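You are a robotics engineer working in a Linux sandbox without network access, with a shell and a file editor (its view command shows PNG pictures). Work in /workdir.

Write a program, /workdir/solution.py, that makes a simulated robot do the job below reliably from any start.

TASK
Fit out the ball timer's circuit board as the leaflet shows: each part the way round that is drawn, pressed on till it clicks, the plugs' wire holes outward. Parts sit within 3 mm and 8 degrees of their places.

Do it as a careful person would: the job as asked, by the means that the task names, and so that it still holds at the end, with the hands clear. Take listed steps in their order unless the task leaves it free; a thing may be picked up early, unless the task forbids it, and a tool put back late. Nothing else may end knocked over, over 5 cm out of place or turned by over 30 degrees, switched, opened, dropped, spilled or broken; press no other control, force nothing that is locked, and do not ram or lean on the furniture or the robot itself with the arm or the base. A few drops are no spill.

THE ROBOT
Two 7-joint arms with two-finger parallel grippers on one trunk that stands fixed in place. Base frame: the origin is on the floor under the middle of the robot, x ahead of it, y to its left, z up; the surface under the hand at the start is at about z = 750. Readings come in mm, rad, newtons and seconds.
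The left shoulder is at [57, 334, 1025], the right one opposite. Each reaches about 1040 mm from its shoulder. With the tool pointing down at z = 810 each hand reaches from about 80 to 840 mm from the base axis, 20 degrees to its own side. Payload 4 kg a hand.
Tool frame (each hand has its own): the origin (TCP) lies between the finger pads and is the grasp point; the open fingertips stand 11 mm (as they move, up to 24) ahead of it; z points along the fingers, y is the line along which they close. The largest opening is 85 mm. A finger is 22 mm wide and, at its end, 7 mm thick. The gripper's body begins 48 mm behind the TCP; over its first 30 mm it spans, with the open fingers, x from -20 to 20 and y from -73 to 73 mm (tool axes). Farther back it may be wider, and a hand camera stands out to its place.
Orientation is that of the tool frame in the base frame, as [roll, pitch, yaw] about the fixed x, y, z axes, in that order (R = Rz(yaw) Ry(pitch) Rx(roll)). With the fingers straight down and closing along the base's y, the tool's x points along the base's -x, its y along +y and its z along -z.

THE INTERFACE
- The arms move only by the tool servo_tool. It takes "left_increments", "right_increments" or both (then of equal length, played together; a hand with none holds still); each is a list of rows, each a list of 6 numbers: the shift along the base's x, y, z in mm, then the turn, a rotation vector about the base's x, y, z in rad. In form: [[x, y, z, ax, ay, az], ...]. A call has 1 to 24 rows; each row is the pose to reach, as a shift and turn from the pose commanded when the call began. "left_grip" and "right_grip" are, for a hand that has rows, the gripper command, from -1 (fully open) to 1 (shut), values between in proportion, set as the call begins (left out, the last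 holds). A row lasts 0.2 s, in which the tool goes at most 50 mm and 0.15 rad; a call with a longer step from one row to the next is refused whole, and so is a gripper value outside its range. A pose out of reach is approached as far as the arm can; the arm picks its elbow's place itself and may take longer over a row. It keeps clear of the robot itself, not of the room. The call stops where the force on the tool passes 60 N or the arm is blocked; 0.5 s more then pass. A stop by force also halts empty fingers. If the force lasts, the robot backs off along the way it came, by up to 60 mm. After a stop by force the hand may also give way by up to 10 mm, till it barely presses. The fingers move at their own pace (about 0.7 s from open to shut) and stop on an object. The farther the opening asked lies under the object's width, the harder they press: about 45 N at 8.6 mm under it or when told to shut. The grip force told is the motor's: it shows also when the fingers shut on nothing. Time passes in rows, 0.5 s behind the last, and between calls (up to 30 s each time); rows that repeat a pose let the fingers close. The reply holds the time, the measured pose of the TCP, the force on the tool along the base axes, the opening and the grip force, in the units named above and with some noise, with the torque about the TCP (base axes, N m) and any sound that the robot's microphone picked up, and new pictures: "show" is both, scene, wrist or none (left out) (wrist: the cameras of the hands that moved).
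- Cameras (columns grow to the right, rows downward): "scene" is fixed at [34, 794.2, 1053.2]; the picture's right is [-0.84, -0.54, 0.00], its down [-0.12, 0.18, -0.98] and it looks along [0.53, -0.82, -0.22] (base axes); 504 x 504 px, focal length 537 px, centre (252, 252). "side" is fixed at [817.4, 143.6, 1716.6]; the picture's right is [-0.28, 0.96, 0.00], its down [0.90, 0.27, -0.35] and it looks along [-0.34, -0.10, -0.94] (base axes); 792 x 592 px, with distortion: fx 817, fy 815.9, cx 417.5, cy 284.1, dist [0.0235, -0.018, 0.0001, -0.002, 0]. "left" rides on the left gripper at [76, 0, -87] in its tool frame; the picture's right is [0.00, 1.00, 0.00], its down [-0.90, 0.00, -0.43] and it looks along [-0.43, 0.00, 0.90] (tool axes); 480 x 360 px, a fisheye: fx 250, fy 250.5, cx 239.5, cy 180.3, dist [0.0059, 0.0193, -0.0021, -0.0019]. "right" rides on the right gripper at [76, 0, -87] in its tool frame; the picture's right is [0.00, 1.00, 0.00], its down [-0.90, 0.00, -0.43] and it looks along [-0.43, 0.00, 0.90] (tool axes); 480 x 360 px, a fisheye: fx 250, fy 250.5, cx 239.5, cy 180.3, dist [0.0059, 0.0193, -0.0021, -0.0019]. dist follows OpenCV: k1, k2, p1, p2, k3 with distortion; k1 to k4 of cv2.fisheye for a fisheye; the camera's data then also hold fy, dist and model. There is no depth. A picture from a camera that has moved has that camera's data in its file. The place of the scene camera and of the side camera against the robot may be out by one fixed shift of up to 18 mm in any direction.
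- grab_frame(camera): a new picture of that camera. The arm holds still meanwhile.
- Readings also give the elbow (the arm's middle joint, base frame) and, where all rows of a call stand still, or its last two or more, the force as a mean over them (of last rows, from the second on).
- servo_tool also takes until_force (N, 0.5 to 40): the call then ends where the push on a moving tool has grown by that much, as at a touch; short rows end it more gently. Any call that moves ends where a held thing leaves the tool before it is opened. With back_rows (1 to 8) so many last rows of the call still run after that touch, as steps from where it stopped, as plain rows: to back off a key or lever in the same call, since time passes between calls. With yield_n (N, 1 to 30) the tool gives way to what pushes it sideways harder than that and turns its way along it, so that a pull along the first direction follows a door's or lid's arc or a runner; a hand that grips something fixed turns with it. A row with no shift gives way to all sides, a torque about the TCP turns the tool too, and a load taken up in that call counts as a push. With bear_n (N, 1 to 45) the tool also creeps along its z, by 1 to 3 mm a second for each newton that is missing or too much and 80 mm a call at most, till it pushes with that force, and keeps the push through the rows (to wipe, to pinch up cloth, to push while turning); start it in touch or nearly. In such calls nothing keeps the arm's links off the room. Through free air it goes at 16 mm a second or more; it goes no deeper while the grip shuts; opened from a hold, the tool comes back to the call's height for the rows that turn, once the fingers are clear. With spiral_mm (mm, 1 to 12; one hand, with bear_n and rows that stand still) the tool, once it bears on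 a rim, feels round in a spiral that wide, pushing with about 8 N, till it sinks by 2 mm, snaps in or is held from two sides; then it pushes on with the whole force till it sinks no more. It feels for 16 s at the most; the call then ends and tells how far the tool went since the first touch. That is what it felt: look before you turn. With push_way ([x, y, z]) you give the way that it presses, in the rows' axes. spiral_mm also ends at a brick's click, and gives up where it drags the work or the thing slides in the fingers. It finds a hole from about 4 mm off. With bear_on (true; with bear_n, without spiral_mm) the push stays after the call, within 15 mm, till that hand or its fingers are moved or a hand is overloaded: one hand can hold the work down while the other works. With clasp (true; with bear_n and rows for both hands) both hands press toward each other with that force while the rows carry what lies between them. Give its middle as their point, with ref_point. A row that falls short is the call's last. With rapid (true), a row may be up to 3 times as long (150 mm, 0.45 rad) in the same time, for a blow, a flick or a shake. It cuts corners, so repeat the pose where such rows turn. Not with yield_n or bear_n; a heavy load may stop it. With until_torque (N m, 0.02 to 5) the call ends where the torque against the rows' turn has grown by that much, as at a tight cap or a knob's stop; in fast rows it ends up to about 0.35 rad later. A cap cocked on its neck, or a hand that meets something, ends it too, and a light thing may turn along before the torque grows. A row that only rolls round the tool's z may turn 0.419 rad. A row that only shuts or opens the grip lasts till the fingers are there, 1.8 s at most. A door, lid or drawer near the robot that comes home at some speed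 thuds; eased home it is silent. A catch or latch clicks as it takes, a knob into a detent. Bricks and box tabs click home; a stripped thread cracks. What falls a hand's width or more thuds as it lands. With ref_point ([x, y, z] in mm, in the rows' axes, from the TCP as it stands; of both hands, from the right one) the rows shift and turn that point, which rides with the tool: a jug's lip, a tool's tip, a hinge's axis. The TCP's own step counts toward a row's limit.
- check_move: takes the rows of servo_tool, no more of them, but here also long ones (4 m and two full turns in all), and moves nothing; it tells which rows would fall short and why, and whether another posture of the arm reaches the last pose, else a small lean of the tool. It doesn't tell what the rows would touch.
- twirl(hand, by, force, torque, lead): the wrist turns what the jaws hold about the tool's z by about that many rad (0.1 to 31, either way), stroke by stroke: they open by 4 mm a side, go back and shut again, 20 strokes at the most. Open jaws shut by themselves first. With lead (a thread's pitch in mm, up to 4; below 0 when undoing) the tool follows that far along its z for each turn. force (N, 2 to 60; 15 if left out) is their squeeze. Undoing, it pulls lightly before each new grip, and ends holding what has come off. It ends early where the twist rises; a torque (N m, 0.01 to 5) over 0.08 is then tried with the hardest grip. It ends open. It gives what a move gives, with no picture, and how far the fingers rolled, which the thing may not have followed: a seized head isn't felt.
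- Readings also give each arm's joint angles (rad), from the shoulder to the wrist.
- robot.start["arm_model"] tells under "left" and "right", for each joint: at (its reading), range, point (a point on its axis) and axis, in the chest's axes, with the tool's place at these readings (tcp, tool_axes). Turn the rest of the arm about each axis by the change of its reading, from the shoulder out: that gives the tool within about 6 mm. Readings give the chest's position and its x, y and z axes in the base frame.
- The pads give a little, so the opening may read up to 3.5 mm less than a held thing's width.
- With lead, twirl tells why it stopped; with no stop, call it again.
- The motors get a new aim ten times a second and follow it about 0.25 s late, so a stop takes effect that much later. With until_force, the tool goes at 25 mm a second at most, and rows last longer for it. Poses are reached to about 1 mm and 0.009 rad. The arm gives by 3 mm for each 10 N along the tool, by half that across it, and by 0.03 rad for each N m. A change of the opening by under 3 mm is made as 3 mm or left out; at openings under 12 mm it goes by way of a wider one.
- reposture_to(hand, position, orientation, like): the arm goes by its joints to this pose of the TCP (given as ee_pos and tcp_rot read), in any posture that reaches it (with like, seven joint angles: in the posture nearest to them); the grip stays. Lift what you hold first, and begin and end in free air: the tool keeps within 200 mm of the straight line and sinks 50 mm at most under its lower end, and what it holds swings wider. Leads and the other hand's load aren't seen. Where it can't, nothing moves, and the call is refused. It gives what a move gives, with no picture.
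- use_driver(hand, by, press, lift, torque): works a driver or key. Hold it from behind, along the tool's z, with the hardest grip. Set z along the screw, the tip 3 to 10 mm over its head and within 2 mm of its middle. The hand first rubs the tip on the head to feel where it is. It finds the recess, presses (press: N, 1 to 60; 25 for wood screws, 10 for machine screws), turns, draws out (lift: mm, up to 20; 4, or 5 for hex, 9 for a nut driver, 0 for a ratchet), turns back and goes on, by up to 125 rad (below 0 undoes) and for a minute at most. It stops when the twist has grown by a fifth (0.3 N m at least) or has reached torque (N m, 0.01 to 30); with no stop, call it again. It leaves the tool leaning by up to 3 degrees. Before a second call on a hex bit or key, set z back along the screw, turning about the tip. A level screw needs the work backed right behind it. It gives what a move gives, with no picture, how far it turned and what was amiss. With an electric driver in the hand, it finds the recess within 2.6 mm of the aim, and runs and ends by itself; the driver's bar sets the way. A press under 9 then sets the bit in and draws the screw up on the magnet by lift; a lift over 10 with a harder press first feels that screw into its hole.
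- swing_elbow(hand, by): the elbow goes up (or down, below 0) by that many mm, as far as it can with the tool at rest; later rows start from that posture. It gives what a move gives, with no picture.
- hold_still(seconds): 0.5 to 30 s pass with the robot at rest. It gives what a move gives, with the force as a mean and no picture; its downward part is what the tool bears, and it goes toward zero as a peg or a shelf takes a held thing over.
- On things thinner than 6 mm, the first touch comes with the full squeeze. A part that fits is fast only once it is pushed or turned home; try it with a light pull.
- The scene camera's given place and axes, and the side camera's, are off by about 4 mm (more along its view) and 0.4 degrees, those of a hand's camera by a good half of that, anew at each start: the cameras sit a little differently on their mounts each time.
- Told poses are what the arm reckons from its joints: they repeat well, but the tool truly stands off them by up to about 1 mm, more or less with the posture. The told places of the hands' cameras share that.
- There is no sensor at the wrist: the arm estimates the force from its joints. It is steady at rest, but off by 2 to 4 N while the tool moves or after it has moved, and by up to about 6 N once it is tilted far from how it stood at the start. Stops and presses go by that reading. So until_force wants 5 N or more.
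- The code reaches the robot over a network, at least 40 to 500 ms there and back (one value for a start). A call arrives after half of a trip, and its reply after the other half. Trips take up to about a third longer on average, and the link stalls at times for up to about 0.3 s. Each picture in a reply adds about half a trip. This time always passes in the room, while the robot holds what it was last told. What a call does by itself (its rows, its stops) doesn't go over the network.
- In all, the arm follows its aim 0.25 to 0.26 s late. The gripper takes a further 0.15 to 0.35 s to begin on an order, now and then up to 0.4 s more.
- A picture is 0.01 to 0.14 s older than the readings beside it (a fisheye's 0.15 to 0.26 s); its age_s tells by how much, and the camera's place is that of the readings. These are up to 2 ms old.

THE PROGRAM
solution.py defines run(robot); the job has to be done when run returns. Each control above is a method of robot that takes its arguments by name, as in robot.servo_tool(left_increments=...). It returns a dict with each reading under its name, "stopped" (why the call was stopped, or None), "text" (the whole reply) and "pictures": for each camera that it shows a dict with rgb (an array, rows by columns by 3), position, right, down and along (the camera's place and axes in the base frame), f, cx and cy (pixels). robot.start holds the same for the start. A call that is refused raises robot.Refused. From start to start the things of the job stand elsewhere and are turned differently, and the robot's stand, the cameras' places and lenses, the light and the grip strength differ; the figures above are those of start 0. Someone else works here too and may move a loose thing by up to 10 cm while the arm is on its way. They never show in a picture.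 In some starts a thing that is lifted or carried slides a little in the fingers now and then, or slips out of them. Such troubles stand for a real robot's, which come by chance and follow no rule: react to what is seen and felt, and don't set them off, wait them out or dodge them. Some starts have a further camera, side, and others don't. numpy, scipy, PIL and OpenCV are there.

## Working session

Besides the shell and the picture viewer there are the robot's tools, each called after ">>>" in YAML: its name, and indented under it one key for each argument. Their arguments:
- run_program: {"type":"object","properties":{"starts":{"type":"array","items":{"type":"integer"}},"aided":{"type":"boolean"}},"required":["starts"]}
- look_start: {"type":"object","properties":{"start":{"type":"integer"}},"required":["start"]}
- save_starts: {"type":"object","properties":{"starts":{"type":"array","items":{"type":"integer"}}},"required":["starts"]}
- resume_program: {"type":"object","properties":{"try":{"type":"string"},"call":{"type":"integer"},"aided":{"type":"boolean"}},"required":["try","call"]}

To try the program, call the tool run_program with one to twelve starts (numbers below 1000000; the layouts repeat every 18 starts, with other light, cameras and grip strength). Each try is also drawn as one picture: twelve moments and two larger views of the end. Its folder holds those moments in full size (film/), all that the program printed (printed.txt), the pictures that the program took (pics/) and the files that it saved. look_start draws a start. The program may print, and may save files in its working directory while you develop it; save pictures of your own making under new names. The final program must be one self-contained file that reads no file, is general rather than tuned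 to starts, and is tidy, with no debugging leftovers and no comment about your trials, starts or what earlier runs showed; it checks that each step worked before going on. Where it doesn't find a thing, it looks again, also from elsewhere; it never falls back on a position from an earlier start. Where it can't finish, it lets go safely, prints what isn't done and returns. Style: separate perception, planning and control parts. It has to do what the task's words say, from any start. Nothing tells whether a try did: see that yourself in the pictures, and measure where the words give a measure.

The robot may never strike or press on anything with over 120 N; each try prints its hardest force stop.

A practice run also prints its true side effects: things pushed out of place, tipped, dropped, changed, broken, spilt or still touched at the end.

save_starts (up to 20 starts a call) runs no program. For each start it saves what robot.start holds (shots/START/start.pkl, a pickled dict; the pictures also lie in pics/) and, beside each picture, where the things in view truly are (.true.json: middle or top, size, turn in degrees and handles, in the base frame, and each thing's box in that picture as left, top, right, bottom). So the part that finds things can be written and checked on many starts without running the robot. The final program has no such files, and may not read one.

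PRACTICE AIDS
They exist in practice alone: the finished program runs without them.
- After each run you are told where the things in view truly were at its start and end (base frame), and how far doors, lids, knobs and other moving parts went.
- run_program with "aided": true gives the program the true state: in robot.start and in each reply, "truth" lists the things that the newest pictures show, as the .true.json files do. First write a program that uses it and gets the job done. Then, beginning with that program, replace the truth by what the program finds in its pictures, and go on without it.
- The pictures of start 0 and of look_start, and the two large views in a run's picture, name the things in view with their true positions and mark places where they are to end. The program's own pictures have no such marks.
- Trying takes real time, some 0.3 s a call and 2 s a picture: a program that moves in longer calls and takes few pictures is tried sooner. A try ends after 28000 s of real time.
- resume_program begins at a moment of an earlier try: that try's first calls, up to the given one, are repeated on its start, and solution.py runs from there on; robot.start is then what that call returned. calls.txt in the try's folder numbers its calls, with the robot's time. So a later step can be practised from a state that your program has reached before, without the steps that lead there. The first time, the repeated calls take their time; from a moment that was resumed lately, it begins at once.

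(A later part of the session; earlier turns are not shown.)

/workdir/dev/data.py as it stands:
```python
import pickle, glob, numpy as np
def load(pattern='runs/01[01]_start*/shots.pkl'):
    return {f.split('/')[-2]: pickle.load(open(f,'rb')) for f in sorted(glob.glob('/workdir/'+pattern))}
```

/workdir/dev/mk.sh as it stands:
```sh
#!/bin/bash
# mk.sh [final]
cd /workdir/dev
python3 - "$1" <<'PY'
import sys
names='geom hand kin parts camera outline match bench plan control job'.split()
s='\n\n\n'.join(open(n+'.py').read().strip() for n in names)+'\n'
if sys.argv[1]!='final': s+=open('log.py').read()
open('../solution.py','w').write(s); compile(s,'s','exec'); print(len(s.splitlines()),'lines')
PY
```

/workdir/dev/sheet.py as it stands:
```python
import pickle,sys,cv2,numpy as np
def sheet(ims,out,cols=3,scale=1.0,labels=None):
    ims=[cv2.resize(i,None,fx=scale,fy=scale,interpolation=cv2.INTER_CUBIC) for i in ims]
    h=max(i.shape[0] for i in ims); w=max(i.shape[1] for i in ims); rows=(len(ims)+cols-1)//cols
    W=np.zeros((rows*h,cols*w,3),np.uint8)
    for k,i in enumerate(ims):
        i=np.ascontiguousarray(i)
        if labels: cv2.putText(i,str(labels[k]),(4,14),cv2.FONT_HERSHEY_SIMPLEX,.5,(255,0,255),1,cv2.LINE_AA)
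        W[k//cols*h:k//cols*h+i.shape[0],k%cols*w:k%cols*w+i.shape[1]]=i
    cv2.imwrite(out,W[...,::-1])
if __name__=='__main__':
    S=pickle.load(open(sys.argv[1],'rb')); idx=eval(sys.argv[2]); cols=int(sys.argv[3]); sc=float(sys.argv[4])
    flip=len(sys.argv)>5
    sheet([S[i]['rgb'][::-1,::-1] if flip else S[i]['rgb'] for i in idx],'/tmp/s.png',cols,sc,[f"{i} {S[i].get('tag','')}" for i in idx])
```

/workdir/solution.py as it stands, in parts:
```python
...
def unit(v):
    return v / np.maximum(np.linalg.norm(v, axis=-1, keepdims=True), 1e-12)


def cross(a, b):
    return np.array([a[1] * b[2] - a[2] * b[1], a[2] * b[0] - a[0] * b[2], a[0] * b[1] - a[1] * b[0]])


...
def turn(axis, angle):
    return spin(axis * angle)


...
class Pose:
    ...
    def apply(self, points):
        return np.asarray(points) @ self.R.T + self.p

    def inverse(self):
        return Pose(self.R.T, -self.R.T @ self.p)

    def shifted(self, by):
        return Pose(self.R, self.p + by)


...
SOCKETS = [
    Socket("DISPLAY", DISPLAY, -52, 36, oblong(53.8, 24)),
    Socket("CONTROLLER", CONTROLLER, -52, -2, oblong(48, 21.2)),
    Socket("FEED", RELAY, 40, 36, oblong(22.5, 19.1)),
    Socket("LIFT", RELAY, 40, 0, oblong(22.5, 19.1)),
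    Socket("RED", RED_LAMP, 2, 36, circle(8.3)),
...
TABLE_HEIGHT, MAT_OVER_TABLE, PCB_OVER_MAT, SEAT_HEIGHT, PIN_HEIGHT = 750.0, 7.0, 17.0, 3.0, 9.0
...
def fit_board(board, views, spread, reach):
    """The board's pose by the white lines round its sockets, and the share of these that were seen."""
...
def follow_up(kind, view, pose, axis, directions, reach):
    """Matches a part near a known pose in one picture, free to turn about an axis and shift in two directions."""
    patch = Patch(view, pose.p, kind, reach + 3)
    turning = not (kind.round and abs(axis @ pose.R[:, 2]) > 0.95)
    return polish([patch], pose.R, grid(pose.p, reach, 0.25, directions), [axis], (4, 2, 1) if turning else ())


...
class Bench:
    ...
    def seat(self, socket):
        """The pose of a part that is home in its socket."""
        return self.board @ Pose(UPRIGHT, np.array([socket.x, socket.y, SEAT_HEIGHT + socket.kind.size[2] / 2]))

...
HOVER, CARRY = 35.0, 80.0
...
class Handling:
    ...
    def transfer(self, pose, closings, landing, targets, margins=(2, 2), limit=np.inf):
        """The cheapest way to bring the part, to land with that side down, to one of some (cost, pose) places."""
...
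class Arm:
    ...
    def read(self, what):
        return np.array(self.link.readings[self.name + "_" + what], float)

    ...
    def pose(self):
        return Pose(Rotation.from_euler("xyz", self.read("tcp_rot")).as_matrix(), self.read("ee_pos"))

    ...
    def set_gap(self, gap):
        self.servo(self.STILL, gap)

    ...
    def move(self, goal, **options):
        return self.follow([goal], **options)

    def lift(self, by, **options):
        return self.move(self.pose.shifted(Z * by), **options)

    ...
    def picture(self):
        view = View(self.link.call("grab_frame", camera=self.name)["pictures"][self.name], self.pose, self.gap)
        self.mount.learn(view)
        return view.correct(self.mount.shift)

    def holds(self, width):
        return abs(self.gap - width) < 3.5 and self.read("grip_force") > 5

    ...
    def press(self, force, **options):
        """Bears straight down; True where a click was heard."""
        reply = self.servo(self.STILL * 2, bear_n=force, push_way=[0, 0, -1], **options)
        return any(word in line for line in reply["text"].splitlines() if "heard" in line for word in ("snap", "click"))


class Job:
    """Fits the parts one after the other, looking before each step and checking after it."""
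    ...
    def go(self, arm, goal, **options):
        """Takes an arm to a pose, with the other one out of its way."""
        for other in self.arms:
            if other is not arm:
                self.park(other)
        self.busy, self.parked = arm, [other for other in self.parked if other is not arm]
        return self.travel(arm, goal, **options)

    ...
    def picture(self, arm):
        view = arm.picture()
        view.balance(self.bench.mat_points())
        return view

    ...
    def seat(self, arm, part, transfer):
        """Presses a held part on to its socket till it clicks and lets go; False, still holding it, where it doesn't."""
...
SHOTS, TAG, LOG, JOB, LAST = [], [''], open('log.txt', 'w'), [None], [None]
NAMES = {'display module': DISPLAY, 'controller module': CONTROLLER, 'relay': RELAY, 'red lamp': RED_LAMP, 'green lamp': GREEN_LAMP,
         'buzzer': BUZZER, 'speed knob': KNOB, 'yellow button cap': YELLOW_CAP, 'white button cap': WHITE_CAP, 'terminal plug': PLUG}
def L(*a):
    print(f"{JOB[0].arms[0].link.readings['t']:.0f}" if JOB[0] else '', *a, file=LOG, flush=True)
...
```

```bash
cd /workdir/dev; cat log.py lib.py; wc ../runs/012_start1/log.txt; head -c 14000 ../runs/012_start1/log.txt
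```

```text
import pickle, time, traceback
np.set_printoptions(suppress=True, precision=1, linewidth=200)
SHOTS, TAG, LOG, JOB, LAST = [], [''], open('log.txt', 'w'), [None], [None]
NAMES = {'display module': DISPLAY, 'controller module': CONTROLLER, 'relay': RELAY, 'red lamp': RED_LAMP, 'green lamp': GREEN_LAMP,
         'buzzer': BUZZER, 'speed knob': KNOB, 'yellow button cap': YELLOW_CAP, 'white button cap': WHITE_CAP, 'terminal plug': PLUG}
def L(*a):
    print(f"{JOB[0].arms[0].link.readings['t']:.0f}" if JOB[0] else '', *a, file=LOG, flush=True)
def _err(kind, pose):
    T = [t for t in LAST[0] or [] if NAMES.get(t['name']) is kind]
    tilt = np.degrees(angle_between(pose.R[:, 2], Z))
    if not T: return f'tilt {tilt:.0f} at {pose.p}'
    t = min(T, key=lambda t: np.linalg.norm(pose.p - t['centre'])); per = 360 / kind.ways
    dy = 0 if kind.round or t['tilt'] > 45 else (np.degrees(np.arctan2(pose.R[1, 0], pose.R[0, 0])) - t['yaw'] + per / 2) % per - per / 2
    return f"err {pose.p - t['centre']} tilt {tilt:.0f}/{t['tilt']} dyaw {dy:.0f}"
def _wrap(owner, name, after, before=None):
    raw = owner[name] if isinstance(owner, dict) else getattr(owner, name)
    def f(*a, **k):
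        if before: before(*a, **k)
        r = raw(*a, **k); after(r, *a, **k); return r
    owner.__setitem__(name, f) if isinstance(owner, dict) else setattr(owner, name, f)
def _call(r, self, tool, **a):
    if tool == 'grab_frame':
        pic = dict(r['pictures'][a['camera']]); LAST[0] = r.get('truth')
        b = JOB[0].bench
        pic.update(hand=a['camera'], tag=TAG[0], truth=r.get('truth'), board=b and (b.board.R, b.board.p),
            shift=[x for x in JOB[0].arms if x.name == a['camera']][0].mount.shift,
            read={k: v for k, v in self.readings.items() if k not in ('pictures', 'truth', 'arm_model', 'text')})
        SHOTS.append(pic)
    else:
        heard = [l for l in r['text'].splitlines() if 'heard' in l]
        if tool == 'reposture_to': L('   reposture')
        if (r['stopped'] and 'as much as was asked' not in r['stopped']) or heard or 'bear_n' in a:
            L('   >', a.get('bear_n', ''), (r['stopped'] or '')[:230], heard, *[l[:200] for l in r['text'].splitlines() if 'first touch' in l and l != r['stopped']][:0])
def _lean(R): return np.degrees(np.arctan2(R[2, 0], -R[2, 2]))
def _plan(p, self):
    if not p: return L('  PLAN none')
    a, b = p.source @ p.grip.pose, p.target @ p.grip.pose; PLAN[0] = p
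    L(f"  plan {'L' if p.arm.side > 0 else 'R'} {'seat' if p.seats else 'stage'} lean {_lean(a.R):.0f}>{_lean(b.R):.0f} w{p.grip.width:.0f}+{p.opening - p.grip.width:.0f} cost {p.cost:.1f} cover {pad_cover(self.kind, p.grip.pose, p.grip.width):.2f} to {p.target.p}")
PLAN = [None]
def _tag(t): return lambda *a, **k: TAG.__setitem__(0, t)
def _follow(m, kind, view, pose, axis, *a):
    L(f"   {TAG[0]} #{len(SHOTS) - 1} q {m.share:.2f} moved {(m.pose.p - pose.p) @ view.tool.R} turn {np.degrees(rotvec(m.pose.R @ pose.R.T) @ axis):.0f} | was", _err(kind, pose), '| now', _err(kind, m.pose))
    SHOTS[-1].update(kind=kind.name, expect=(pose.R, pose.p))
def _board(r, board, views, *a):
    T = [t for t in LAST[0] or [] if t['name'] == 'timer circuit board']
    L(f"   board share {r[1]:.2f} moved {r[0].p - board.p} yaw {np.degrees(np.arctan2(r[0].R[1, 0], r[0].R[0, 0])):.1f}", 'err' if T else 'at', r[0].p - ([*T[0]['centre'][:2], 774] if T else 0))
G = globals()
_wrap(Link, 'call', _call)
_wrap(Handling, 'next_transfer', _plan)
_wrap(G, 'identify', lambda p, kind, views, *a: L(f"  ident #{len(SHOTS) - 1} n{len(views)} q {p.quality:.2f} margin {p.margin:.0f}", _err(kind, p.pose)))
_wrap(G, 'follow_up', _follow)
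_wrap(G, 'fit_board', _board)
_wrap(Job, 'fit', lambda r, self, s: s in self.bench.filled or L('FAILED', s.label), lambda self, s: L('==', s.label))
_wrap(Job, 'survey', lambda r, self, *a: L('  survey', [f'{p.kind.name[:5]}{p.quality:.2f}' for p in self.bench.loose], [(x.mount.shift, len(x.mount.clear_fits)) for x in self.arms]), _tag('survey'))
_wrap(Job, 'inspect', lambda r, self, part, *a: r or L('  NOT THERE', part.pose.p, part.quality), _tag('inspect'))
_wrap(Job, 'pick', lambda r, self, arm, *a: L('   picked' if r else '   PICK FAILED', f'gap {arm.gap:.1f}'), _tag('pick'))
_wrap(Job, 'seat', lambda r, self, arm, *a: r or L('   SEAT FAILED', f'gap {arm.gap:.1f}'), _tag('seat'))
_wrap(Job, 'go', lambda r, self, arm, goal, **k: r or L('   GO FAILED', arm.name, goal.p, arm.pose.p))
_wrap(Arm, 'touch_down', lambda r, self, goal, beyond: (r is not None or beyond) and L('   touch', r if r is None else round(r, 1), f'gap {self.gap:.1f}'))
_wrap(Arm, 'press', lambda r, self, force, **k: L('   pressed', r, 'off', self.pose.p - (PLAN[0].target @ PLAN[0].grip.pose).p, 'turn', np.degrees(rotvec(self.pose.R @ (PLAN[0].target @ PLAN[0].grip.pose).R.T)), f'gap {self.gap:.1f}'))
def run(robot):
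    t0 = time.time(); JOB[0] = Job(robot)
    try: JOB[0].run()
    except Exception: print(traceback.format_exc()[-1500:])
    L('end real', round(time.time() - t0), 'pics', len(SHOTS), [(x.mount.shift, len(x.mount.clear_fits)) for x in JOB[0].arms])
    pickle.dump(SHOTS, open('shots.pkl', 'wb'))
"""dev: load the modules as one namespace"""
import sys, pickle, time, glob
import numpy as np
np.set_printoptions(suppress=True, precision=2, linewidth=170)
sys.path.insert(0, '/workdir/dev')
import os
for _m in 'geom hand kin parts camera outline match bench plan control job'.split():
    _f = f'/workdir/dev/{_m}.py'
    if os.path.exists(_f): exec(compile(open(_f).read(), _f, 'exec'))
from sheet import sheet
from data import load
def view_of(s, correction=None):
    r, h = s['read'], s['hand']
    return View(s, Pose(Rotation.from_euler('xyz', r[h + '_tcp_rot']).as_matrix(), np.array(r[h + '_ee_pos'])), r[h + '_finger_gap']).correct(0*Z if correction is None else getattr(correction,'p',correction))
def true_board(S):
    c = [t for s in S for t in s['truth'] if t['name'] == 'timer circuit board'][0]['centre']
    return Pose(turn(Z, -np.pi / 2), np.array([c[0], c[1], 774.0]))
  282  4281 20483 ../runs/012_start1/log.txt
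12    reposture
24    board share 0.30 moved [-4.7 -1.3  1.2] yaw 91.2 err [-1.1 -0.2  1.2]
24    board share 0.68 moved [-4.7 -0.3  1.7] yaw -89.7 err [-1.1  0.8  1.7]
24 == DISPLAY
54    board share 0.79 moved [ 2.2 -0.4 -1.9] yaw -90.1 err [ 1.1  0.4 -0.2]
54   survey ['contr0.49', 'displ0.32', 'relay0.78', 'speed0.92', 'termi0.79', 'termi0.82', 'relay0.56', 'red l0.84', 'white0.87', 'buzze0.68', 'yello0.71', 'green0.59', 'displ0.12', 'displ0.10'] [(array([ 1.4, -1.1,  3.5]), 2), (array([1. , 0.4, 2.1]), 3)]
81   ident #8 n2 q 0.51 margin inf err [-0.4  0.8  0.8] tilt 13/14 dyaw 0
81   plan L stage lean -6>0 w20+16 cost 1.3 cover 0.72 to [556.3  45.6 765.3]
102    pick #9 q 0.54 moved [-0.1  0.8  0.2] turn -1 | was err [-0.4  0.8  0.8] tilt 13/14 dyaw 0 | now err [-0.2  0.   0.8] tilt 13/14 dyaw -1
114    picked gap 20.0
124    touch 1.8 gap 20.0
140   ident #11 n2 q 0.54 margin inf err [0.5 1.3 0.8] tilt 0/0 dyaw 0
140   plan R seat lean 10>10 w50+16 cost 0.9 cover 0.57 to [727.2 -37.7 785.3]
164    pick #12 q 0.48 moved [0.2 0.5 0. ] turn 0 | was err [0.5 1.3 0.8] tilt 0/0 dyaw 0 | now err [0.8 0.8 0.8] tilt 0/0 dyaw 0
175    picked gap 49.9
180    board share 0.80 moved [-0.8 -0.3  0.4] yaw -90.0 err [0.2 0.1 0.2]
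180    seat #13 q 0.42 moved [ 0.4 -1.   0.3] turn 2 | was err [ 0.3 -0.   0.1] tilt 0/1 dyaw 0 | now err [ 0.7  1.  -0.1] tilt 2/1 dyaw 0
193    > 25 stopped in row 2 (right hand): it sank and bears again, or is held from two sides; the commanded pose is now the measured one ['heard: snap']
193    pressed True off [-0.5 -0.2  0.6] turn [-0.4 -0.5 -0.1] gap 49.9
196 == CONTROLLER
207   ident #15 n2 q 0.62 margin inf err [ 0.   0.3 -0.9] tilt 0/0 dyaw -1
207   plan R seat lean 0>0 w45+16 cost 0.5 cover 0.72 to [689.2 -37.6 783.8]
222    pick #16 q 0.65 moved [ 0.8 -0.3  0. ] turn 1 | was err [ 0.   0.3 -0.9] tilt 0/0 dyaw -1 | now err [-0.5  1.1 -0.9] tilt 0/0 dyaw 0
233    picked gap 44.7
241    board share 0.78 moved [-0.9 -0.2  0.2] yaw -90.0 err [0.2 0.2 0.1]
241    seat #17 q 0.51 moved [-1.4 -0.  -1.1] turn 0 | was err [ 1.5 -0.5 -0.9] tilt 0/0 dyaw 1 | now err [ 0.1 -0.5  0.2] tilt 0/0 dyaw 1
251    > 25 stopped in row 2 (right hand): it sank and bears again, or is held from two sides; the commanded pose is now the measured one ['heard: snap']
251    pressed True off [ 0.1 -0.1 -0.9] turn [-0.4 -0.5 -0.1] gap 44.7
254 == FEED
265   ident #19 n2 q 0.82 margin 70 err [ 0.6  0.8 -0.9] tilt 0/0 dyaw 0
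265   plan R seat lean 0>0 w19+16 cost 0.4 cover 0.82 to [ 727.  -129.7  784.8]
275    pick #20 q 0.86 moved [ 0.2  0.1 -0. ] turn 0 | was err [ 0.6  0.8 -0.9] tilt 0/0 dyaw 0 | now err [ 0.6  1.1 -0.9] tilt 0/0 dyaw 0
286    picked gap 18.7
294    board share 0.82 moved [-0.9 -0.   0. ] yaw -90.1 err [ 0.1  0.4 -0.1]
294    seat #21 q 0.50 moved [-0.6  0.5 -0.4] turn -2 | was err [ 0.3  0.  -1.1] tilt 0/1 dyaw 0 | now err [-0.3 -0.5 -0.6] tilt 2/1 dyaw 0
306    > 25 stopped in row 2 (right hand): it sank and bears again, or is held from two sides; the commanded pose is now the measured one ['heard: snap']
306    pressed True off [-0.6 -0.3 -0.7] turn [-0.1 -0.5 -0.5] gap 18.7
310 == LIFT
330    reposture
331   ident #23 n2 q 0.81 margin 72 err [ 0.5  0.6 -1.2] tilt 0/0 dyaw 2
331   plan R seat lean 0>-0 w15+16 cost 0.3 cover 0.82 to [ 691.  -129.6  784.8]
340    pick #24 q 0.78 moved [-0.3  0.2 -0. ] turn -2 | was err [ 0.5  0.6 -1.2] tilt 0/0 dyaw 2 | now err [ 0.8  0.3 -1.2] tilt 0/0 dyaw 0
351    picked gap 14.8
366    reposture
367    board share 0.75 moved [-1.2  0.  -0.2] yaw -90.1 err [-0.1  0.4 -0.4]
367    seat #25 q 0.54 moved [ 0.   1.5 -0. ] turn 6 | was err [ 0.  -0.5 -1.3] tilt 0/1 dyaw -0 | now err [-1.5 -0.5 -1.3] tilt 6/1 dyaw -0
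380    > 25 stopped in row 2 (right hand): it sank and bears again, or is held from two sides; the commanded pose is now the measured one ['heard: snap']
380    pressed True off [-0.6 -0.3 -0.9] turn [-0.3 -0.2 -0.2] gap 14.8
383 == RED
404    reposture
411   ident #27 n2 q 0.80 margin inf err [0.3 0.7 0.7] tilt 104/104 dyaw 0
411   plan L stage lean 0>0 w13+16 cost 2.5 cover 0.99 to [556.1 -74.4 763. ]
421    pick #28 q 0.77 moved [ 0.2 -0.5  0. ] turn -1 | was err [0.3 0.7 0.7] tilt 104/104 dyaw 0 | now err [0.1 1.2 0.7] tilt 104/104 dyaw 0
432    picked gap 12.5
452    touch 1.4 gap 12.5
467   ident #30 n2 q 0.69 margin inf err [-0.2 -0.2  0.2] tilt 104/104 dyaw 0
467   plan L stage lean 58>-33 w13+16 cost 2.3 cover 0.62 to [556.1 -59.4 773. ]
487    reposture
488    pick #31 q 0.79 moved [ 0.7 -0.2  1.1] turn 1 | was err [-0.2 -0.2  0.2] tilt 104/104 dyaw 0 | now err [1.1 0.1 0.2] tilt 104/104 dyaw 0
499    picked gap 12.7
513    touch -0.6 gap 12.7
529   ident #33 n2 q 0.79 margin 74 err [0.4 0.9 0.7] tilt 104/104 dyaw 0
529   plan L stage lean 58>-33 w13+16 cost 2.3 cover 0.62 to [ 555.9 -179.4  773. ]
550    reposture
552    pick #34 q 0.81 moved [ 0.4 -0.1  0.6] turn 0 | was err [0.4 0.9 0.7] tilt 104/104 dyaw 0 | now err [0.4 0.1 0.7] tilt 104/104 dyaw 0
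562    picked gap 12.5
575    touch -0.2 gap 12.5
596    reposture
608   ident #36 n2 q 0.70 margin 86 err [0.1 0.9 0.1] tilt 0/0 dyaw 0
608   plan R seat lean -10>-10 w13+16 cost 0.6 cover 0.65 to [727.1 -91.7 786.8]
616    pick #37 q 0.71 moved [ 0.3 -0.2 -0. ] turn 0 | was err [0.1 0.9 0.1] tilt 0/0 dyaw 0 | now err [-0.1  0.6  0.1] tilt 0/0 dyaw 0
626    picked gap 13.3
641    board share 0.80 moved [-1.2  0.3  0.2] yaw -90.0 err [-0.2  0.7 -0. ]
641    seat #38 q 0.52 moved [-0.8  1.5 -0.6] turn -2 | was err [ 0.2 -0.9 -2. ] tilt 0/5 dyaw 0 | now err [-1.1  0.2 -1.3] tilt 2/5 dyaw 0
648    > 25 stopped in row 2 (right hand): it sank and bears again, or is held from two sides; the commanded pose is now the measured one ['heard: snap']
648    pressed True off [-0.5 -0.2 -1.9] turn [-0.4 -0.3 -0.3] gap 12.7
652 == GREEN
662   ident #40 n2 q 0.72 margin 78 err [-0.3  0.1 -0.8] tilt 104/104 dyaw 0
662   plan R stage lean 0>0 w13+16 cost 2.5 cover 0.99 to [556.3  15.6 763. ]
668    pick #41 q 0.60 moved [ 0.2 -0.1  0. ] turn 3 | was err [-0.3  0.1 -0.8] tilt 104/104 dyaw 0 | now err [-0.   0.1 -0.8] tilt 104/104 dyaw 0
679    picked gap 12.5
694    touch -1.1 gap 12.5
710   ident #43 n2 q 0.80 margin inf err [ 0.   0.2 -0.5] tilt 104/104 dyaw 0
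710   plan R stage lean 58>-33 w13+16 cost 2.3 cover 0.62 to [556.1 -59.4 773. ]
724    pick #44 q 0.86 moved [0.4 0.8 0.6] turn 0 | was err [ 0.   0.2 -0.5] tilt 104/104 dyaw 0 | now err [ 0.8 -0.6 -0.5] tilt 104/104 dyaw 0
736    picked gap 12.5
752    touch -0.7 gap 12.5
767   ident #46 n2 q 0.75 margin 90 err [-0.1  0.8 -0.2] tilt 0/0 dyaw 0
767   plan R seat lean 0>0 w13+16 cost 0.4 cover 0.72 to [691.1 -91.6 786.8]
782    pick #47 q 0.80 moved [0.3 0.4 0. ] turn 0 | was err [-0.1  0.8 -0.2] tilt 0/0 dyaw 0 | now err [-0.6  0.8 -0.2] tilt 0/0 dyaw 0
793    picked gap 13.3
804    board share 0.75 moved [-0.8  0.2  0.1] yaw -90.0 err [ 0.3  0.6 -0. ]
804    seat #48 q 0.44 moved [-0.4  0.3 -0.3] turn -4 | was err [ 0.1  0.3 -1.9] tilt 0/4 dyaw 0 | now err [ 0.4 -0.1 -1.6] tilt 4/4 dyaw 0
812    > 25 stopped in row 2 (right hand): it sank and bears again, or is held from two sides; the commanded pose is now the measured one ['heard: snap']
812    pressed True off [-0.9 -0.5 -1.9] turn [-0.1 -0.4  0.3] gap 12.7
815 == SPEED
835   ident #50 n2 q 0.86 margin 24 err [0.5 0.4 1.3] tilt 0/0 dyaw 0
835   plan R seat lean 0>0 w20+16 cost 0.4 cover 0.83 to [654.1 -91.5 785.3]
850    pick #51 q 0.71 moved [ 1.9  1.  -0. ] turn 0 | was err [0.5 0.4 1.3] tilt 0/0 dyaw 0 | now err [-1.5  1.2  1.3] tilt 0/0 dyaw 0
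861    picked gap 19.5
866    board share 0.78 moved [-0.7  0.6  0.1] yaw -90.1 err [ 0.4  1.  -0.1]
866    seat #52 q 0.33 moved [-0.2  0.2 -0.1] turn 3 | was err [-1.3  1.4  0.4] tilt 0/1 dyaw 0 | now err [-1.   1.3  0.5] tilt 3/1 dyaw 0
878    > 25 stopped in row 2 (right hand): it sank and bears again, or is held from two sides; the commanded pose is now the measured one ['heard: snap']
878    pressed True off [-2.   1.7  0.8] turn [-0.7 -0.8 -0.4] gap 19.5
881 == BUZZER
892   ident #54 n2 q 0.73 margin 23 err [ 0.2  1.  -0.7] tilt 0/0 dyaw 0
892   plan R seat lean 0>-0 w16+16 cost 0.3 cover 0.77 to [ 654.  -131.5  782.8]
898    pick #55 q 0.65 moved [0. 0. 0.] turn 0 | was err [ 0.2  1.  -0.7] tilt 0/0 dyaw 0 | now err [ 0.2  1.  -0.7] tilt 0/0 dyaw 0
910    picked gap 15.6
914    board share 0.81 moved [-0.8  0.5 -0.2] yaw -90.1 err [ 0.3  0.9 -0.4]
914    seat #56 q 0.59 moved [0.2 0.5 0.1] turn -22 | was err [-0.1 -0.3 -1.2] tilt 0/1 dyaw 0 | now err [ 0.   0.2 -1.3] tilt 22/1 dyaw 0
936    > 25  []
936    pressed False off [-1.3 -0.7  1.3] turn [-0.1 -0.3  0. ] gap 15.6
937    > 38  ['heard: snap']
937    pressed True off [-1.2 -0.6 -1.6] turn [-0.1 -0.4 -0. ] gap 15.6
941 == YELLOW
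952   ident #58 n2 q 0.74 margin 24 err [0.3 0.8 0.8] tilt 0/0 dyaw 0
952   plan R seat lean 0>0 w13+16 cost 0.3 cover 0.75 to [654.2 -19.5 782.3]
962    pick #59 q 0.77 moved [0.3 0.4 0. ] turn 0 | was err [0.3 0.8 0.8] tilt 0/0 dyaw 0 | now err [0.3 0.3 0.8] tilt 0/0 dyaw 0
973    picked gap 12.7
977    board share 0.73 moved [-1.5 -0.2  0.2] yaw -90.2 err [-0.4  0.2 -0. ]
977    seat #60 q 0.33 moved [-0.4  0.3 -0.3] turn 3 | was err [ 0.1 -0.  -0.2] tilt 0/0 dyaw 0 | now err [-0.3 -0.3  0.1] tilt 3/0 dyaw 0
985    > 25 stopped in row 2 (right hand): it sank and bears again, or is held from two sides; the commanded pose is now the measured one ['heard: snap']
985    pressed True off [-1.2 -0.8 -0.7] turn [ 0.3 -0.1 -0.4] gap 12.7
988 == WHITE
997   ident #62 n2 q 0.71 margin 26 err [0.2 0.2 0.3] tilt 0/0 dyaw 0
997   plan R seat lean 0>-0 w13+16 cost 0.4 cover 0.75 to [654.1 -53.5 782.3]
1005    pick #63 q 0.69 moved [-0.4  0.3  0. ] turn 1 | was err [0.2 0.2 0.3] tilt 0/0 dyaw 0 | now err [-0.3  0.2  0.3] tilt 0/0 dyaw 1
1016    picked gap 13.3
1026    board share 0.69 moved [-1.2  0.3 -0.1] yaw -90.1 err [-0.2  0.7 -0.3]
1026    seat #64 q 0.14 moved [1.  1.7 0.7] turn 5 | was err [ 0.5  0.4 -0.6] tilt 1/0 dyaw 0 | now err [-0.5  2.1 -1.4] tilt 5/0 dyaw 0
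1034    > 25 stopped in row 2 (right hand): it sank and bears again, or is held from two sides; the commanded pose is now the measured one ['heard: snap']
1034    pressed True off [-0.7 -0.6 -0.3] turn [-0.1  0.  -0.4] gap 13.3
1037 == GATE A
1048   ident #66 n2 q 0.77 margin 66 err [0.5 0.5 0.3] tilt 0/0 dyaw 0
1048   plan R seat lean 0>-0 w16+16 cost 0.3 cover 0.81 to [ 720.9 -167.7  784.3]
1058    pick #67 q 0.84 moved [0.4 0.3 0. ] turn -2 | was err [0.5 0.5 0.3] tilt 0/0 dyaw 0 | now err [0.5 1.  0.3] tilt 0/0 dyaw -2
1068    picked gap 16.1
1079    board share 0.49 moved [-1.9 -0.   0.1] yaw -90.1 err [-0.9  0.4 -0. ]
1079    seat #68 q 0.46 moved [-0.4  1.2 -0.3] turn 8 | was err [ 0.2 -1.2 -0.7] tilt 0/0 dyaw 1 | now err [-1.1 -0.8 -0.4] tilt 8/0 dyaw 1
1100    > 25  []
1100    pressed False off [-6.3 -3.9  2.6] turn [ 0.4 -0.8  0.7] gap 16.1
1101    > 38  ['heard: snap']
1101    pressed True off [-6.2 -4.  -1. ] turn [ 0.4 -0.8  0.7] gap 16.1
1105 == GATE B
1114   ident #70 n2 q 0.78 margin 69 err [-0.   0.7  0.8] tilt 0/0 dyaw 1
1114   plan R seat lean 0>0 w16+16 cost 0.3 cover 0.81 to [ 678.9 -167.6  784.3]
1128    pick #71 q 0.85 moved [-0.1  0.9 -0. ] turn -1 | was err [-0.   0.7  0.8] tilt 0/0 dyaw 1 | now err [0.7 1.2 0.8] tilt 0/0 dyaw 0
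1139    picked gap 16.1
1144    board share 0.35 moved [-4.6 -1.7  0.2] yaw -90.2 err [-0.5  0.6 -0. ]
1144    seat #72 q 0.41 moved [-0.2 -0.3 -0.1] turn -1 | was err [ 0.2  0.  -0.6] tilt 0/1 dyaw 1 | now err [-0.  -0.2 -0.4] tilt 1/1 dyaw 1
1165    > 25  []
1165    pressed False off [4.8 6.7 3.5] turn [-0.7  2.4 -0.6] gap 16.1
1166    > 38  []
1166    pressed False off [5.2 6.9 3. ] turn [-0.9  2.1 -0.6] gap 16.1
1168    SEAT FAILED gap 16.1
1177    touch -0.4 gap 16.1
1192   ident #74 n2 q 0.85 margin 64 err [0.7 0.3 0.3] tilt 0/0 dyaw 0
1192   plan R seat lean 0>0 w16+16 cost 0.3 cover 0.81 to [ 678.9 -167.6  784.3]
1200    pick #75 q 0.84 moved [-0.2 -0.3  0. ] turn -1 | was err [0.7 0.3 0.3] tilt 0/0 dyaw 0 | now err [0.4 0.  0.3] tilt 0/0 dyaw -1
1211    picked gap 16.1
1215    board share 0.28 moved [-4.8 -2.3 -0.1] yaw -90.2 err [ 0.2  0.1 -0.3]
1215    seat #76 q 0.42 moved [-0.8  0.2 -0.6] turn 0 | was err [ 0.4  0.3 -2. ] tilt 0/1 dyaw 0 | now err [ 0.6 -0.5 -1.4] tilt 0/1 dyaw 0
1237    > 25  []
1237    pressed False off [0.9 2.  4.1] turn [-0.2 -0.1  0.2] gap 16.1
1238    SEAT FAILED gap 16.1
1248    touch -0.1 gap 16.1
1262   ident #78 n2 q 0.85 margin 66 err [0.7 0.4 0.8] tilt 0/0 dyaw 0
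1262   plan R seat lean 0>0 w16+16 cost 0.3 cover 0.81 to [ 678.9 -167.6  784.3]
1270    pick #79 q 0.83 moved [ 0.2  0.3 -0. ] turn 0 | was err [0.7 0.4 0.8] tilt 0/0 dyaw 0 | now err [0.9 0.7 0.8] tilt 0/0 dyaw 0
1281    picked gap 16.1
1285    board share 0.10 moved [3.4 0.1 0. ] yaw -90.1 err [10.4  2.5 -0.1]
1285    seat #80 q 0.40 moved [-0.2 -0.  -0.1] turn 2 | was err [ 0.1  0.5 -0.4] tilt 0/0 dyaw 0 | now err [ 0.1  0.3 -0.2] tilt 2/0 dyaw 0
1306    > 25  []
1306    pressed False off [-0.4  8.9  3.7] turn [-0.3  0.2  2.1] gap 16.1
1308    > 38  []
1308    pressed False off [-0.4  9.   3.2] turn [-0.5 -0.   2.1] gap 16.1
1310    SEAT FAILED gap 16.1
1318    touch 0.1 gap 16.1
1333   ident #82 n2 q 0.84 margin 65 err [-0.1  0.5  0.3] tilt 0/0 dyaw 0
1333   plan R seat lean 0>0 w16+16 cost 0.3 cover 0.81 to [ 678.9 -167.6  784.3]
1341    pick #83 q 0.83 moved [-0.   0.2 -0. ] turn 0 | was err [-0.1  0.5  0.3] tilt 0/0 dyaw 0 | now err [0.2 0.5 0.3] tilt 0/0 dyaw 0
1352    picked gap 16.1
1356    board share 0.09 moved [ 2.3 -1.4 -0. ] yaw -90.1 err [10.4 -0.  -0.2]
1356    seat #84 q 0.41 moved [ 0.2 -0.3  0.1] turn 2 | was err [ 0.5  0.8 -0.5] tilt 0/1 dyaw -1 | now err [ 0.2  1.  -0.6] tilt 2/1 dyaw -1
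1369    > 25 stopped in row 2 (right hand): it sank and bears again, or is held from two sides; the commanded pose is now the measured one []
1369    pressed False off [-3.8 -4.
```

```bash
cd /workdir/dev; cat > exp1.py <<'EOF'


def _rel(self, part, socket):
    T = self.arms[0].link.readings.get('truth') or []
    B = [t for t in T if t['name'] == 'timer circuit board']
    P = [t for t in T if NAMES.get(t['name']) is part.kind]
    if not B or not P: return 'no truth'
    b = Pose(turn(Z, np.radians(B[0]['yaw'])), np.array([*B[0]['centre'][:2], 774.]))
    want = np.array([socket.x, socket.y, SEAT_HEIGHT + part.kind.size[2] / 2])
    t = min(P, key=lambda t: np.linalg.norm(b.inverse().apply(t['centre']) - want))
    return f"{b.inverse().apply(t['centre']) - want} t{t['tilt']} y{t['yaw'] - B[0]['yaw']:.0f}"
def _seat(self, arm, part, transfer):
    bench, grip = self.bench, transfer.grip
    socket = min(SOCKETS, key=lambda s: np.linalg.norm(bench.seat(s).p - transfer.target.p))
    if not (self.go(arm, (transfer.target @ grip.pose).shifted(Z * 25)) and arm.holds(grip.width)):
        return False
    TAG[0] = 'seat'
    view, tool = self.picture(arm), arm.pose
    board, share = fit_board(bench.board, [view], np.array([1.5, 1.5, 0.5, 0.001, 0.001, 0.01]), 6)
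    target = board @ bench.board.inverse() @ transfer.target if share > 0.4 else transfer.target
    held = tool @ grip.pose.inverse()
    across = unit(cross(tool.R[:, 1], held.p - view.camera.p))
    follow_up(part.kind, view, held, tool.R[:, 1], (across, tool.R[:, 1]), 6)
    goal = target @ grip.pose
    probes = [(1.2, 0), (2.4, 0), (3.6, 0), (0, 1.2), (0, 2.4), (0, 3.6), (0, 0)] if socket.label not in ('LIFT', 'GREEN', 'WHITE', 'GATE B') else [(0, 0)]
    for dx, dy in probes:
        g = goal.shifted(board.R @ [dx, dy, 0])
        arm.move(arm.pose.shifted(Z * max(0, g.p[2] + 10 - arm.pose.p[2])), step=10)
        arm.move(g.shifted(Z * 10), step=5)
        f0 = arm.read('wrist_force')
        before = _rel(self, part, socket)
        arm.move(g.shifted(Z * -1), step=1, until_force=6)
        L('   P', (dx, dy), before, '->', _rel(self, part, socket), 'tool', (arm.pose.p - goal.p) @ board.R, 'f', (arm.read('wrist_force') - f0) @ board.R, [l for l in arm.link.readings['text'].splitlines() if 'heard' in l])
    for force in (10, 16, 22, 30, 40):
        clicked = arm.press(force)
        L('   F', force, _rel(self, part, socket), (arm.read('wrist_force') - f0) @ board.R)
        if clicked: break
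    if not clicked: clicked = arm.press(30, spiral_mm=3)
    if clicked:
        arm.set_gap(grip.width + 7)
    arm.lift(HOVER, step=10)
    L('   E', _rel(self, part, socket))
    return clicked
Job.seat = _seat
Job.TRIES = 6
EOF
./mk.sh; cat exp1.py >> ../solution.py; python3 -c "
import pickle
S=pickle.load(open('/workdir/runs/012_start1/shots.pkl','rb'))
print([t for t in S[72]['truth'] if t['name'] in ('timer circuit board','terminal plug')])"; cat /tmp/all.txt | head -40 | cut -c1-260
```

```text
1508 lines
[{'name': 'terminal plug', 'centre': [679.0, -168.0, 810.0], 'size': [15.0, 16.0, 15.0], 'yaw': -91.0, 'tilt': 1, 'foot_top_z': [803.0, 818.0]}, {'name': 'terminal plug', 'centre': [714.0, -171.0, 785.0], 'size': [15.0, 16.0, 15.0], 'yaw': -89.0, 'tilt': 1, 'foot_top_z': [777.0, 792.0]}, {'name': 'timer circuit board', 'centre': [687.0, -92.0, 770.0], 'size': [200.0, 126.0, 26.0], 'yaw': -92.0, 'tilt': 0, 'foot_top_z': [757.0, 783.0]}]
== 0
   ball timer leaflet [822.0, 30.0, 883.0] [420.0, 193.0, 265.0] -90.0 0 [750.0, 1015.0]
   buzzer [563.0, 263.0, 763.0] [16.0, 16.0, 12.0] 162.0 0 [757.0, 769.0]
   controller module [674.0, -167.0, 764.0] [45.0, 18.0, 14.0] -12.0 0 [757.0, 771.0]
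   craft stick [745.0, -350.0, 751.0] [114.0, 10.0, 2.0] -78.0 0 [750.0, 752.0]
   display module [688.0, 306.0, 765.0] [50.0, 20.0, 17.0] 96.0 0 [757.0, 774.0]
   green lamp [532.0, 187.0, 763.0] [13.0, 13.0, 20.0] -94.0 104 [753.0, 773.0]
   grey work board [590.0, 60.0, 753.0] [680.0, 250.0, 7.0] -90.0 0 [750.0, 757.0]
   red lamp [486.0, 75.0, 763.0] [13.0, 13.0, 20.0] 31.0 104 [753.0, 773.0]
   relay [475.0, 122.0, 765.0] [19.0, 15.0, 16.0] 175.0 0 [757.0, 773.0]
   relay [496.0, -212.0, 765.0] [19.0, 15.0, 16.0] 3.0 0 [757.0, 773.0]
   speed knob [506.0, 17.0, 765.0] [20.0, 20.0, 17.0] -92.0 0 [757.0, 774.0]
   terminal plug [510.0, 101.0, 764.0] [15.0, 16.0, 15.0] -83.0 0 [757.0, 772.0]
   terminal plug [652.0, -254.0, 764.0] [15.0, 16.0, 15.0] 42.0 0 [757.0, 772.0]
   timer circuit board [640.0, 60.0, 770.0] [200.0, 126.0, 26.0] -90.0 0 [757.0, 783.0]
   white button cap [492.0, 219.0, 762.0] [13.0, 13.0, 11.0] -159.0 0 [757.0, 768.0]
   yellow button cap [579.0, 413.0, 755.0] [13.0, 13.0, 11.0] 38.0 0 [750.0, 761.0]
== 1
   buzzer [588.0, -123.0, 763.0] [16.0, 16.0, 12.0] -124.0 0 [757.0, 769.0]
   controller module [598.0, -319.0, 764.0] [45.0, 18.0, 14.0] 15.0 0 [757.0, 771.0]
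   display module [634.0, 262.0, 763.0] [50.0, 20.0, 17.0] 23.0 14 [750.0, 776.0]
   green lamp [555.0, -406.0, 763.0] [13.0, 13.0, 20.0] 14.0 104 [753.0, 773.0]
   grey work board [640.0, -90.0, 753.0] [680.0, 250.0, 7.0] -90.0 0 [750.0, 757.0]
   red lamp [646.0, 194.0, 763.0] [13.0, 13.0, 20.0] -4.0 104 [753.0, 773.0]
   relay [547.0, -368.0, 765.0] [19.0, 15.0, 16.0] 96.0 0 [757.0, 773.0]
   relay [596.0, -195.0, 765.0] [19.0, 15.0, 16.0] 30.0 0 [757.0, 773.0]
   speed knob [547.0, 146.0, 765.0] [20.0, 20.0, 17.0] 88.0 0 [757.0, 774.0]
   terminal plug [624.0, -278.0, 764.0] [15.0, 16.0, 15.0] -51.0 0 [757.0, 772.0]
   terminal plug [746.0, -263.0, 764.0] [15.0, 16.0, 15.0] 130.0 0 [757.0, 772.0]
   timer circuit board [690.0, -90.0, 770.0] [200.0, 126.0, 26.0] -90.0 0 [757.0, 783.0]
   white button cap [605.0, -25.0, 762.0] [13.0, 13.0, 11.0] 58.0 0 [757.0, 768.0]
   yellow button cap [607.0, -245.0, 762.0] [13.0, 13.0, 11.0] 52.0 0 [757.0, 768.0]
== 2
   ball timer leaflet [872.0, -170.0, 883.0] [420.0, 193.0, 265.0] -90.0 0 [750.0, 1015.0]
   buzzer [727.0, 66.0, 763.0] [16.0, 16.0, 12.0] -24.0 0 [757.0, 769.0]
   controller module [572.0, -179.0, 764.0] [45.0, 18.0, 14.0] 37.0 0 [757.0, 771.0]
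   {'name': 'ctrl key', 'centre': [865.0, 340.0, 854.0], 'handles': [[865.0, 340.0, 856.0]], 'moves': 'slides', 'axis': [0.0, 0.0, -1.0], 'now': -0.0, 'shut_open': [0.0, 2.0]}
   display module [622.0, 140.0, 765.0] [50.0, 20.0, 17.0] -25.0 0 [757.0, 774.0]
   green lamp [578.0, -251.0, 763.0] [13.0, 13.0, 20.0] -34.0 104 [753.0, 773.0]
   grey work board [640.0, -140.0, 753.0] [680.0, 250.0, 7.0] -90.0 0 [750.0, 757.0]
```

>>> run_program:
  starts: [22,39]
  aided: true

```text
start 22: the program ran to its end; ended at 1489 s after 756 calls; force stops 0; side effects: none; picture: runs/013_start22/film.png
truly, at the start (base frame, mm): display module middle [540.0, 134.0, 765.0], turned 9.0 degrees; controller module middle [523.0, -274.0, 764.0], turned 102.0 degrees; relay middle [661.0, -208.0, 765.0], turned 28.0 degrees; relay middle [551.0, -85.0, 765.0], turned -27.0 degrees; red lamp middle [532.0, 240.0, 763.0], turned 0.0 degrees; green lamp middle [571.0, -299.0, 763.0], turned -31.0 degrees; buzzer middle [647.0, 326.0, 763.0], turned 11.0 degrees; speed knob middle [699.0, 360.0, 758.0], turned 136.0 degrees; yellow button cap middle [752.0, 286.0, 762.0], turned 101.0 degrees; white button cap middle [597.0, 318.0, 762.0], turned 2.0 degrees; terminal plug middle [680.0, -130.0, 764.0], turned -174.0 degrees; terminal plug middle [584.0, -149.0, 764.0], turned 94.0 degrees; grey work board middle [640.0, 10.0, 753.0], turned -90.0 degrees; timer circuit board middle [690.0, 10.0, 770.0], turned -90.0 degrees
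truly, at the end (base frame, mm): display module middle [724.0, 57.0, 786.0], turned -91.0 degrees; controller module middle [686.0, 58.0, 785.0], turned -91.0 degrees; relay middle [722.0, -35.0, 785.0], turned -92.0 degrees; relay middle [686.0, -34.0, 785.0], turned -92.0 degrees; red lamp middle [723.0, 3.0, 787.0], turned -52.0 degrees; green lamp middle [687.0, 4.0, 787.0], turned -130.0 degrees; buzzer middle [649.0, -36.0, 783.0], turned 14.0 degrees; speed knob middle [650.0, 4.0, 786.0], turned 75.0 degrees; yellow button cap middle [652.0, 76.0, 782.0], turned -91.0 degrees; white button cap middle [651.0, 42.0, 782.0], turned -91.0 degrees; terminal plug middle [715.0, -73.0, 784.0], turned -91.0 degrees; terminal plug middle [673.0, -72.0, 784.0], turned -91.0 degrees
truly, parts that move: ctrl key slides from 0 (shut) to 2 (open) mm: -0 at the start, -0 to -0 on the way, -0 at the end; fn key slides from 0 (shut) to 2 (open) mm: -0 at the start, -0 to -0 on the way, -0 at the end; alt key slides from 0 (shut) to 2 (open) mm: -0 at the start, -0 to -0 on the way, -0 at the end; left shift key slides from 0 (shut) to 2 (open) mm: -0 at the start, -0 to -0 on the way, -0 at the end; carrying handle turns from 0 (shut) to 90 (open) degrees: 0 at the start, 0 to 0 on the way, 0 at the end; up arrow key slides from 0 (shut) to 2 (open) mm: -0 at the start, -0 to -0 on the way, -0 at the end; 3 key slides from 0 (shut) to 2 (open) mm: -0 at the start, -0 to -0 on the way, -0 at the end; 4 key slides from 0 (shut) to 2 (open) mm: -0 at the start, -0 to -0 on the way, -0 at the end
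All parts are fitted.

start 39: the program ran to its end; ended at 1354 s after 735 calls; force stops 0; side effects: none; picture: runs/013_start39/film.png
truly, at the start (base frame, mm): display module middle [748.0, 374.0, 765.0], turned -70.0 degrees; controller module middle [711.0, -166.0, 764.0], turned 1.0 degrees; relay middle [673.0, 129.0, 765.0], turned -32.0 degrees; relay middle [700.0, -248.0, 765.0], turned -174.0 degrees; red lamp middle [704.0, 307.0, 763.0], turned 7.0 degrees; green lamp middle [659.0, -201.0, 763.0], turned 16.0 degrees; buzzer middle [617.0, 320.0, 763.0], turned 43.0 degrees; speed knob middle [690.0, 396.0, 765.0], turned 158.0 degrees; yellow button cap middle [618.0, 272.0, 762.0], turned 108.0 degrees; white button cap middle [792.0, 288.0, 762.0], turned 139.0 degrees; terminal plug middle [746.0, -294.0, 757.0], turned 145.0 degrees; terminal plug middle [640.0, -24.0, 764.0], turned 124.0 degrees; grey work board middle [740.0, 60.0, 753.0], turned -90.0 degrees; timer circuit board middle [790.0, 60.0, 770.0], turned -90.0 degrees
truly, at the end (base frame, mm): display module middle [827.0, 110.0, 786.0], turned -90.0 degrees; controller module middle [789.0, 111.0, 784.0], turned -91.0 degrees; relay middle [825.0, 18.0, 785.0], turned -92.0 degrees; relay middle [789.0, 19.0, 785.0], turned -94.0 degrees; red lamp middle [826.0, 56.0, 787.0], turned 97.0 degrees; green lamp middle [790.0, 57.0, 787.0], turned -81.0 degrees; buzzer middle [752.0, 17.0, 783.0], turned 28.0 degrees; speed knob middle [753.0, 57.0, 786.0], turned -85.0 degrees; yellow button cap middle [754.0, 129.0, 782.0], turned 179.0 degrees; white button cap middle [753.0, 95.0, 782.0], turned 179.0 degrees; terminal plug middle [777.0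, -19.0, 784.0], turned -91.0 degrees; terminal plug middle [819.0, -19.0, 784.0], turned -91.0 degrees
truly, parts that move: alt key slides from 0 (shut) to 2 (open) mm: -0 at the start, -0 to -0 on the way, -0 at the end; left shift key slides from 0 (shut) to 2 (open) mm: -0 at the start, -0 to -0 on the way, -0 at the end; space key slides from 0 (shut) to 2 (open) mm: -0 at the start, -0 to -0 on the way, -0 at the end; C key slides from 0 (shut) to 2 (open) mm: -0 at the start, -0 to -0 on the way, -0 at the end; ctrl key slides from 0 (shut) to 2 (open) mm: -0 at the start, -0 to -0 on the way, -0 at the end; fn key slides from 0 (shut) to 2 (open) mm: -0 at the start, -0 to -0 on the way, -0 at the end; carrying handle turns from 0 (shut) to 90 (open) degrees: 0 at the start, 0 to 0 on the way, 0 at the end
All parts are fitted.
```

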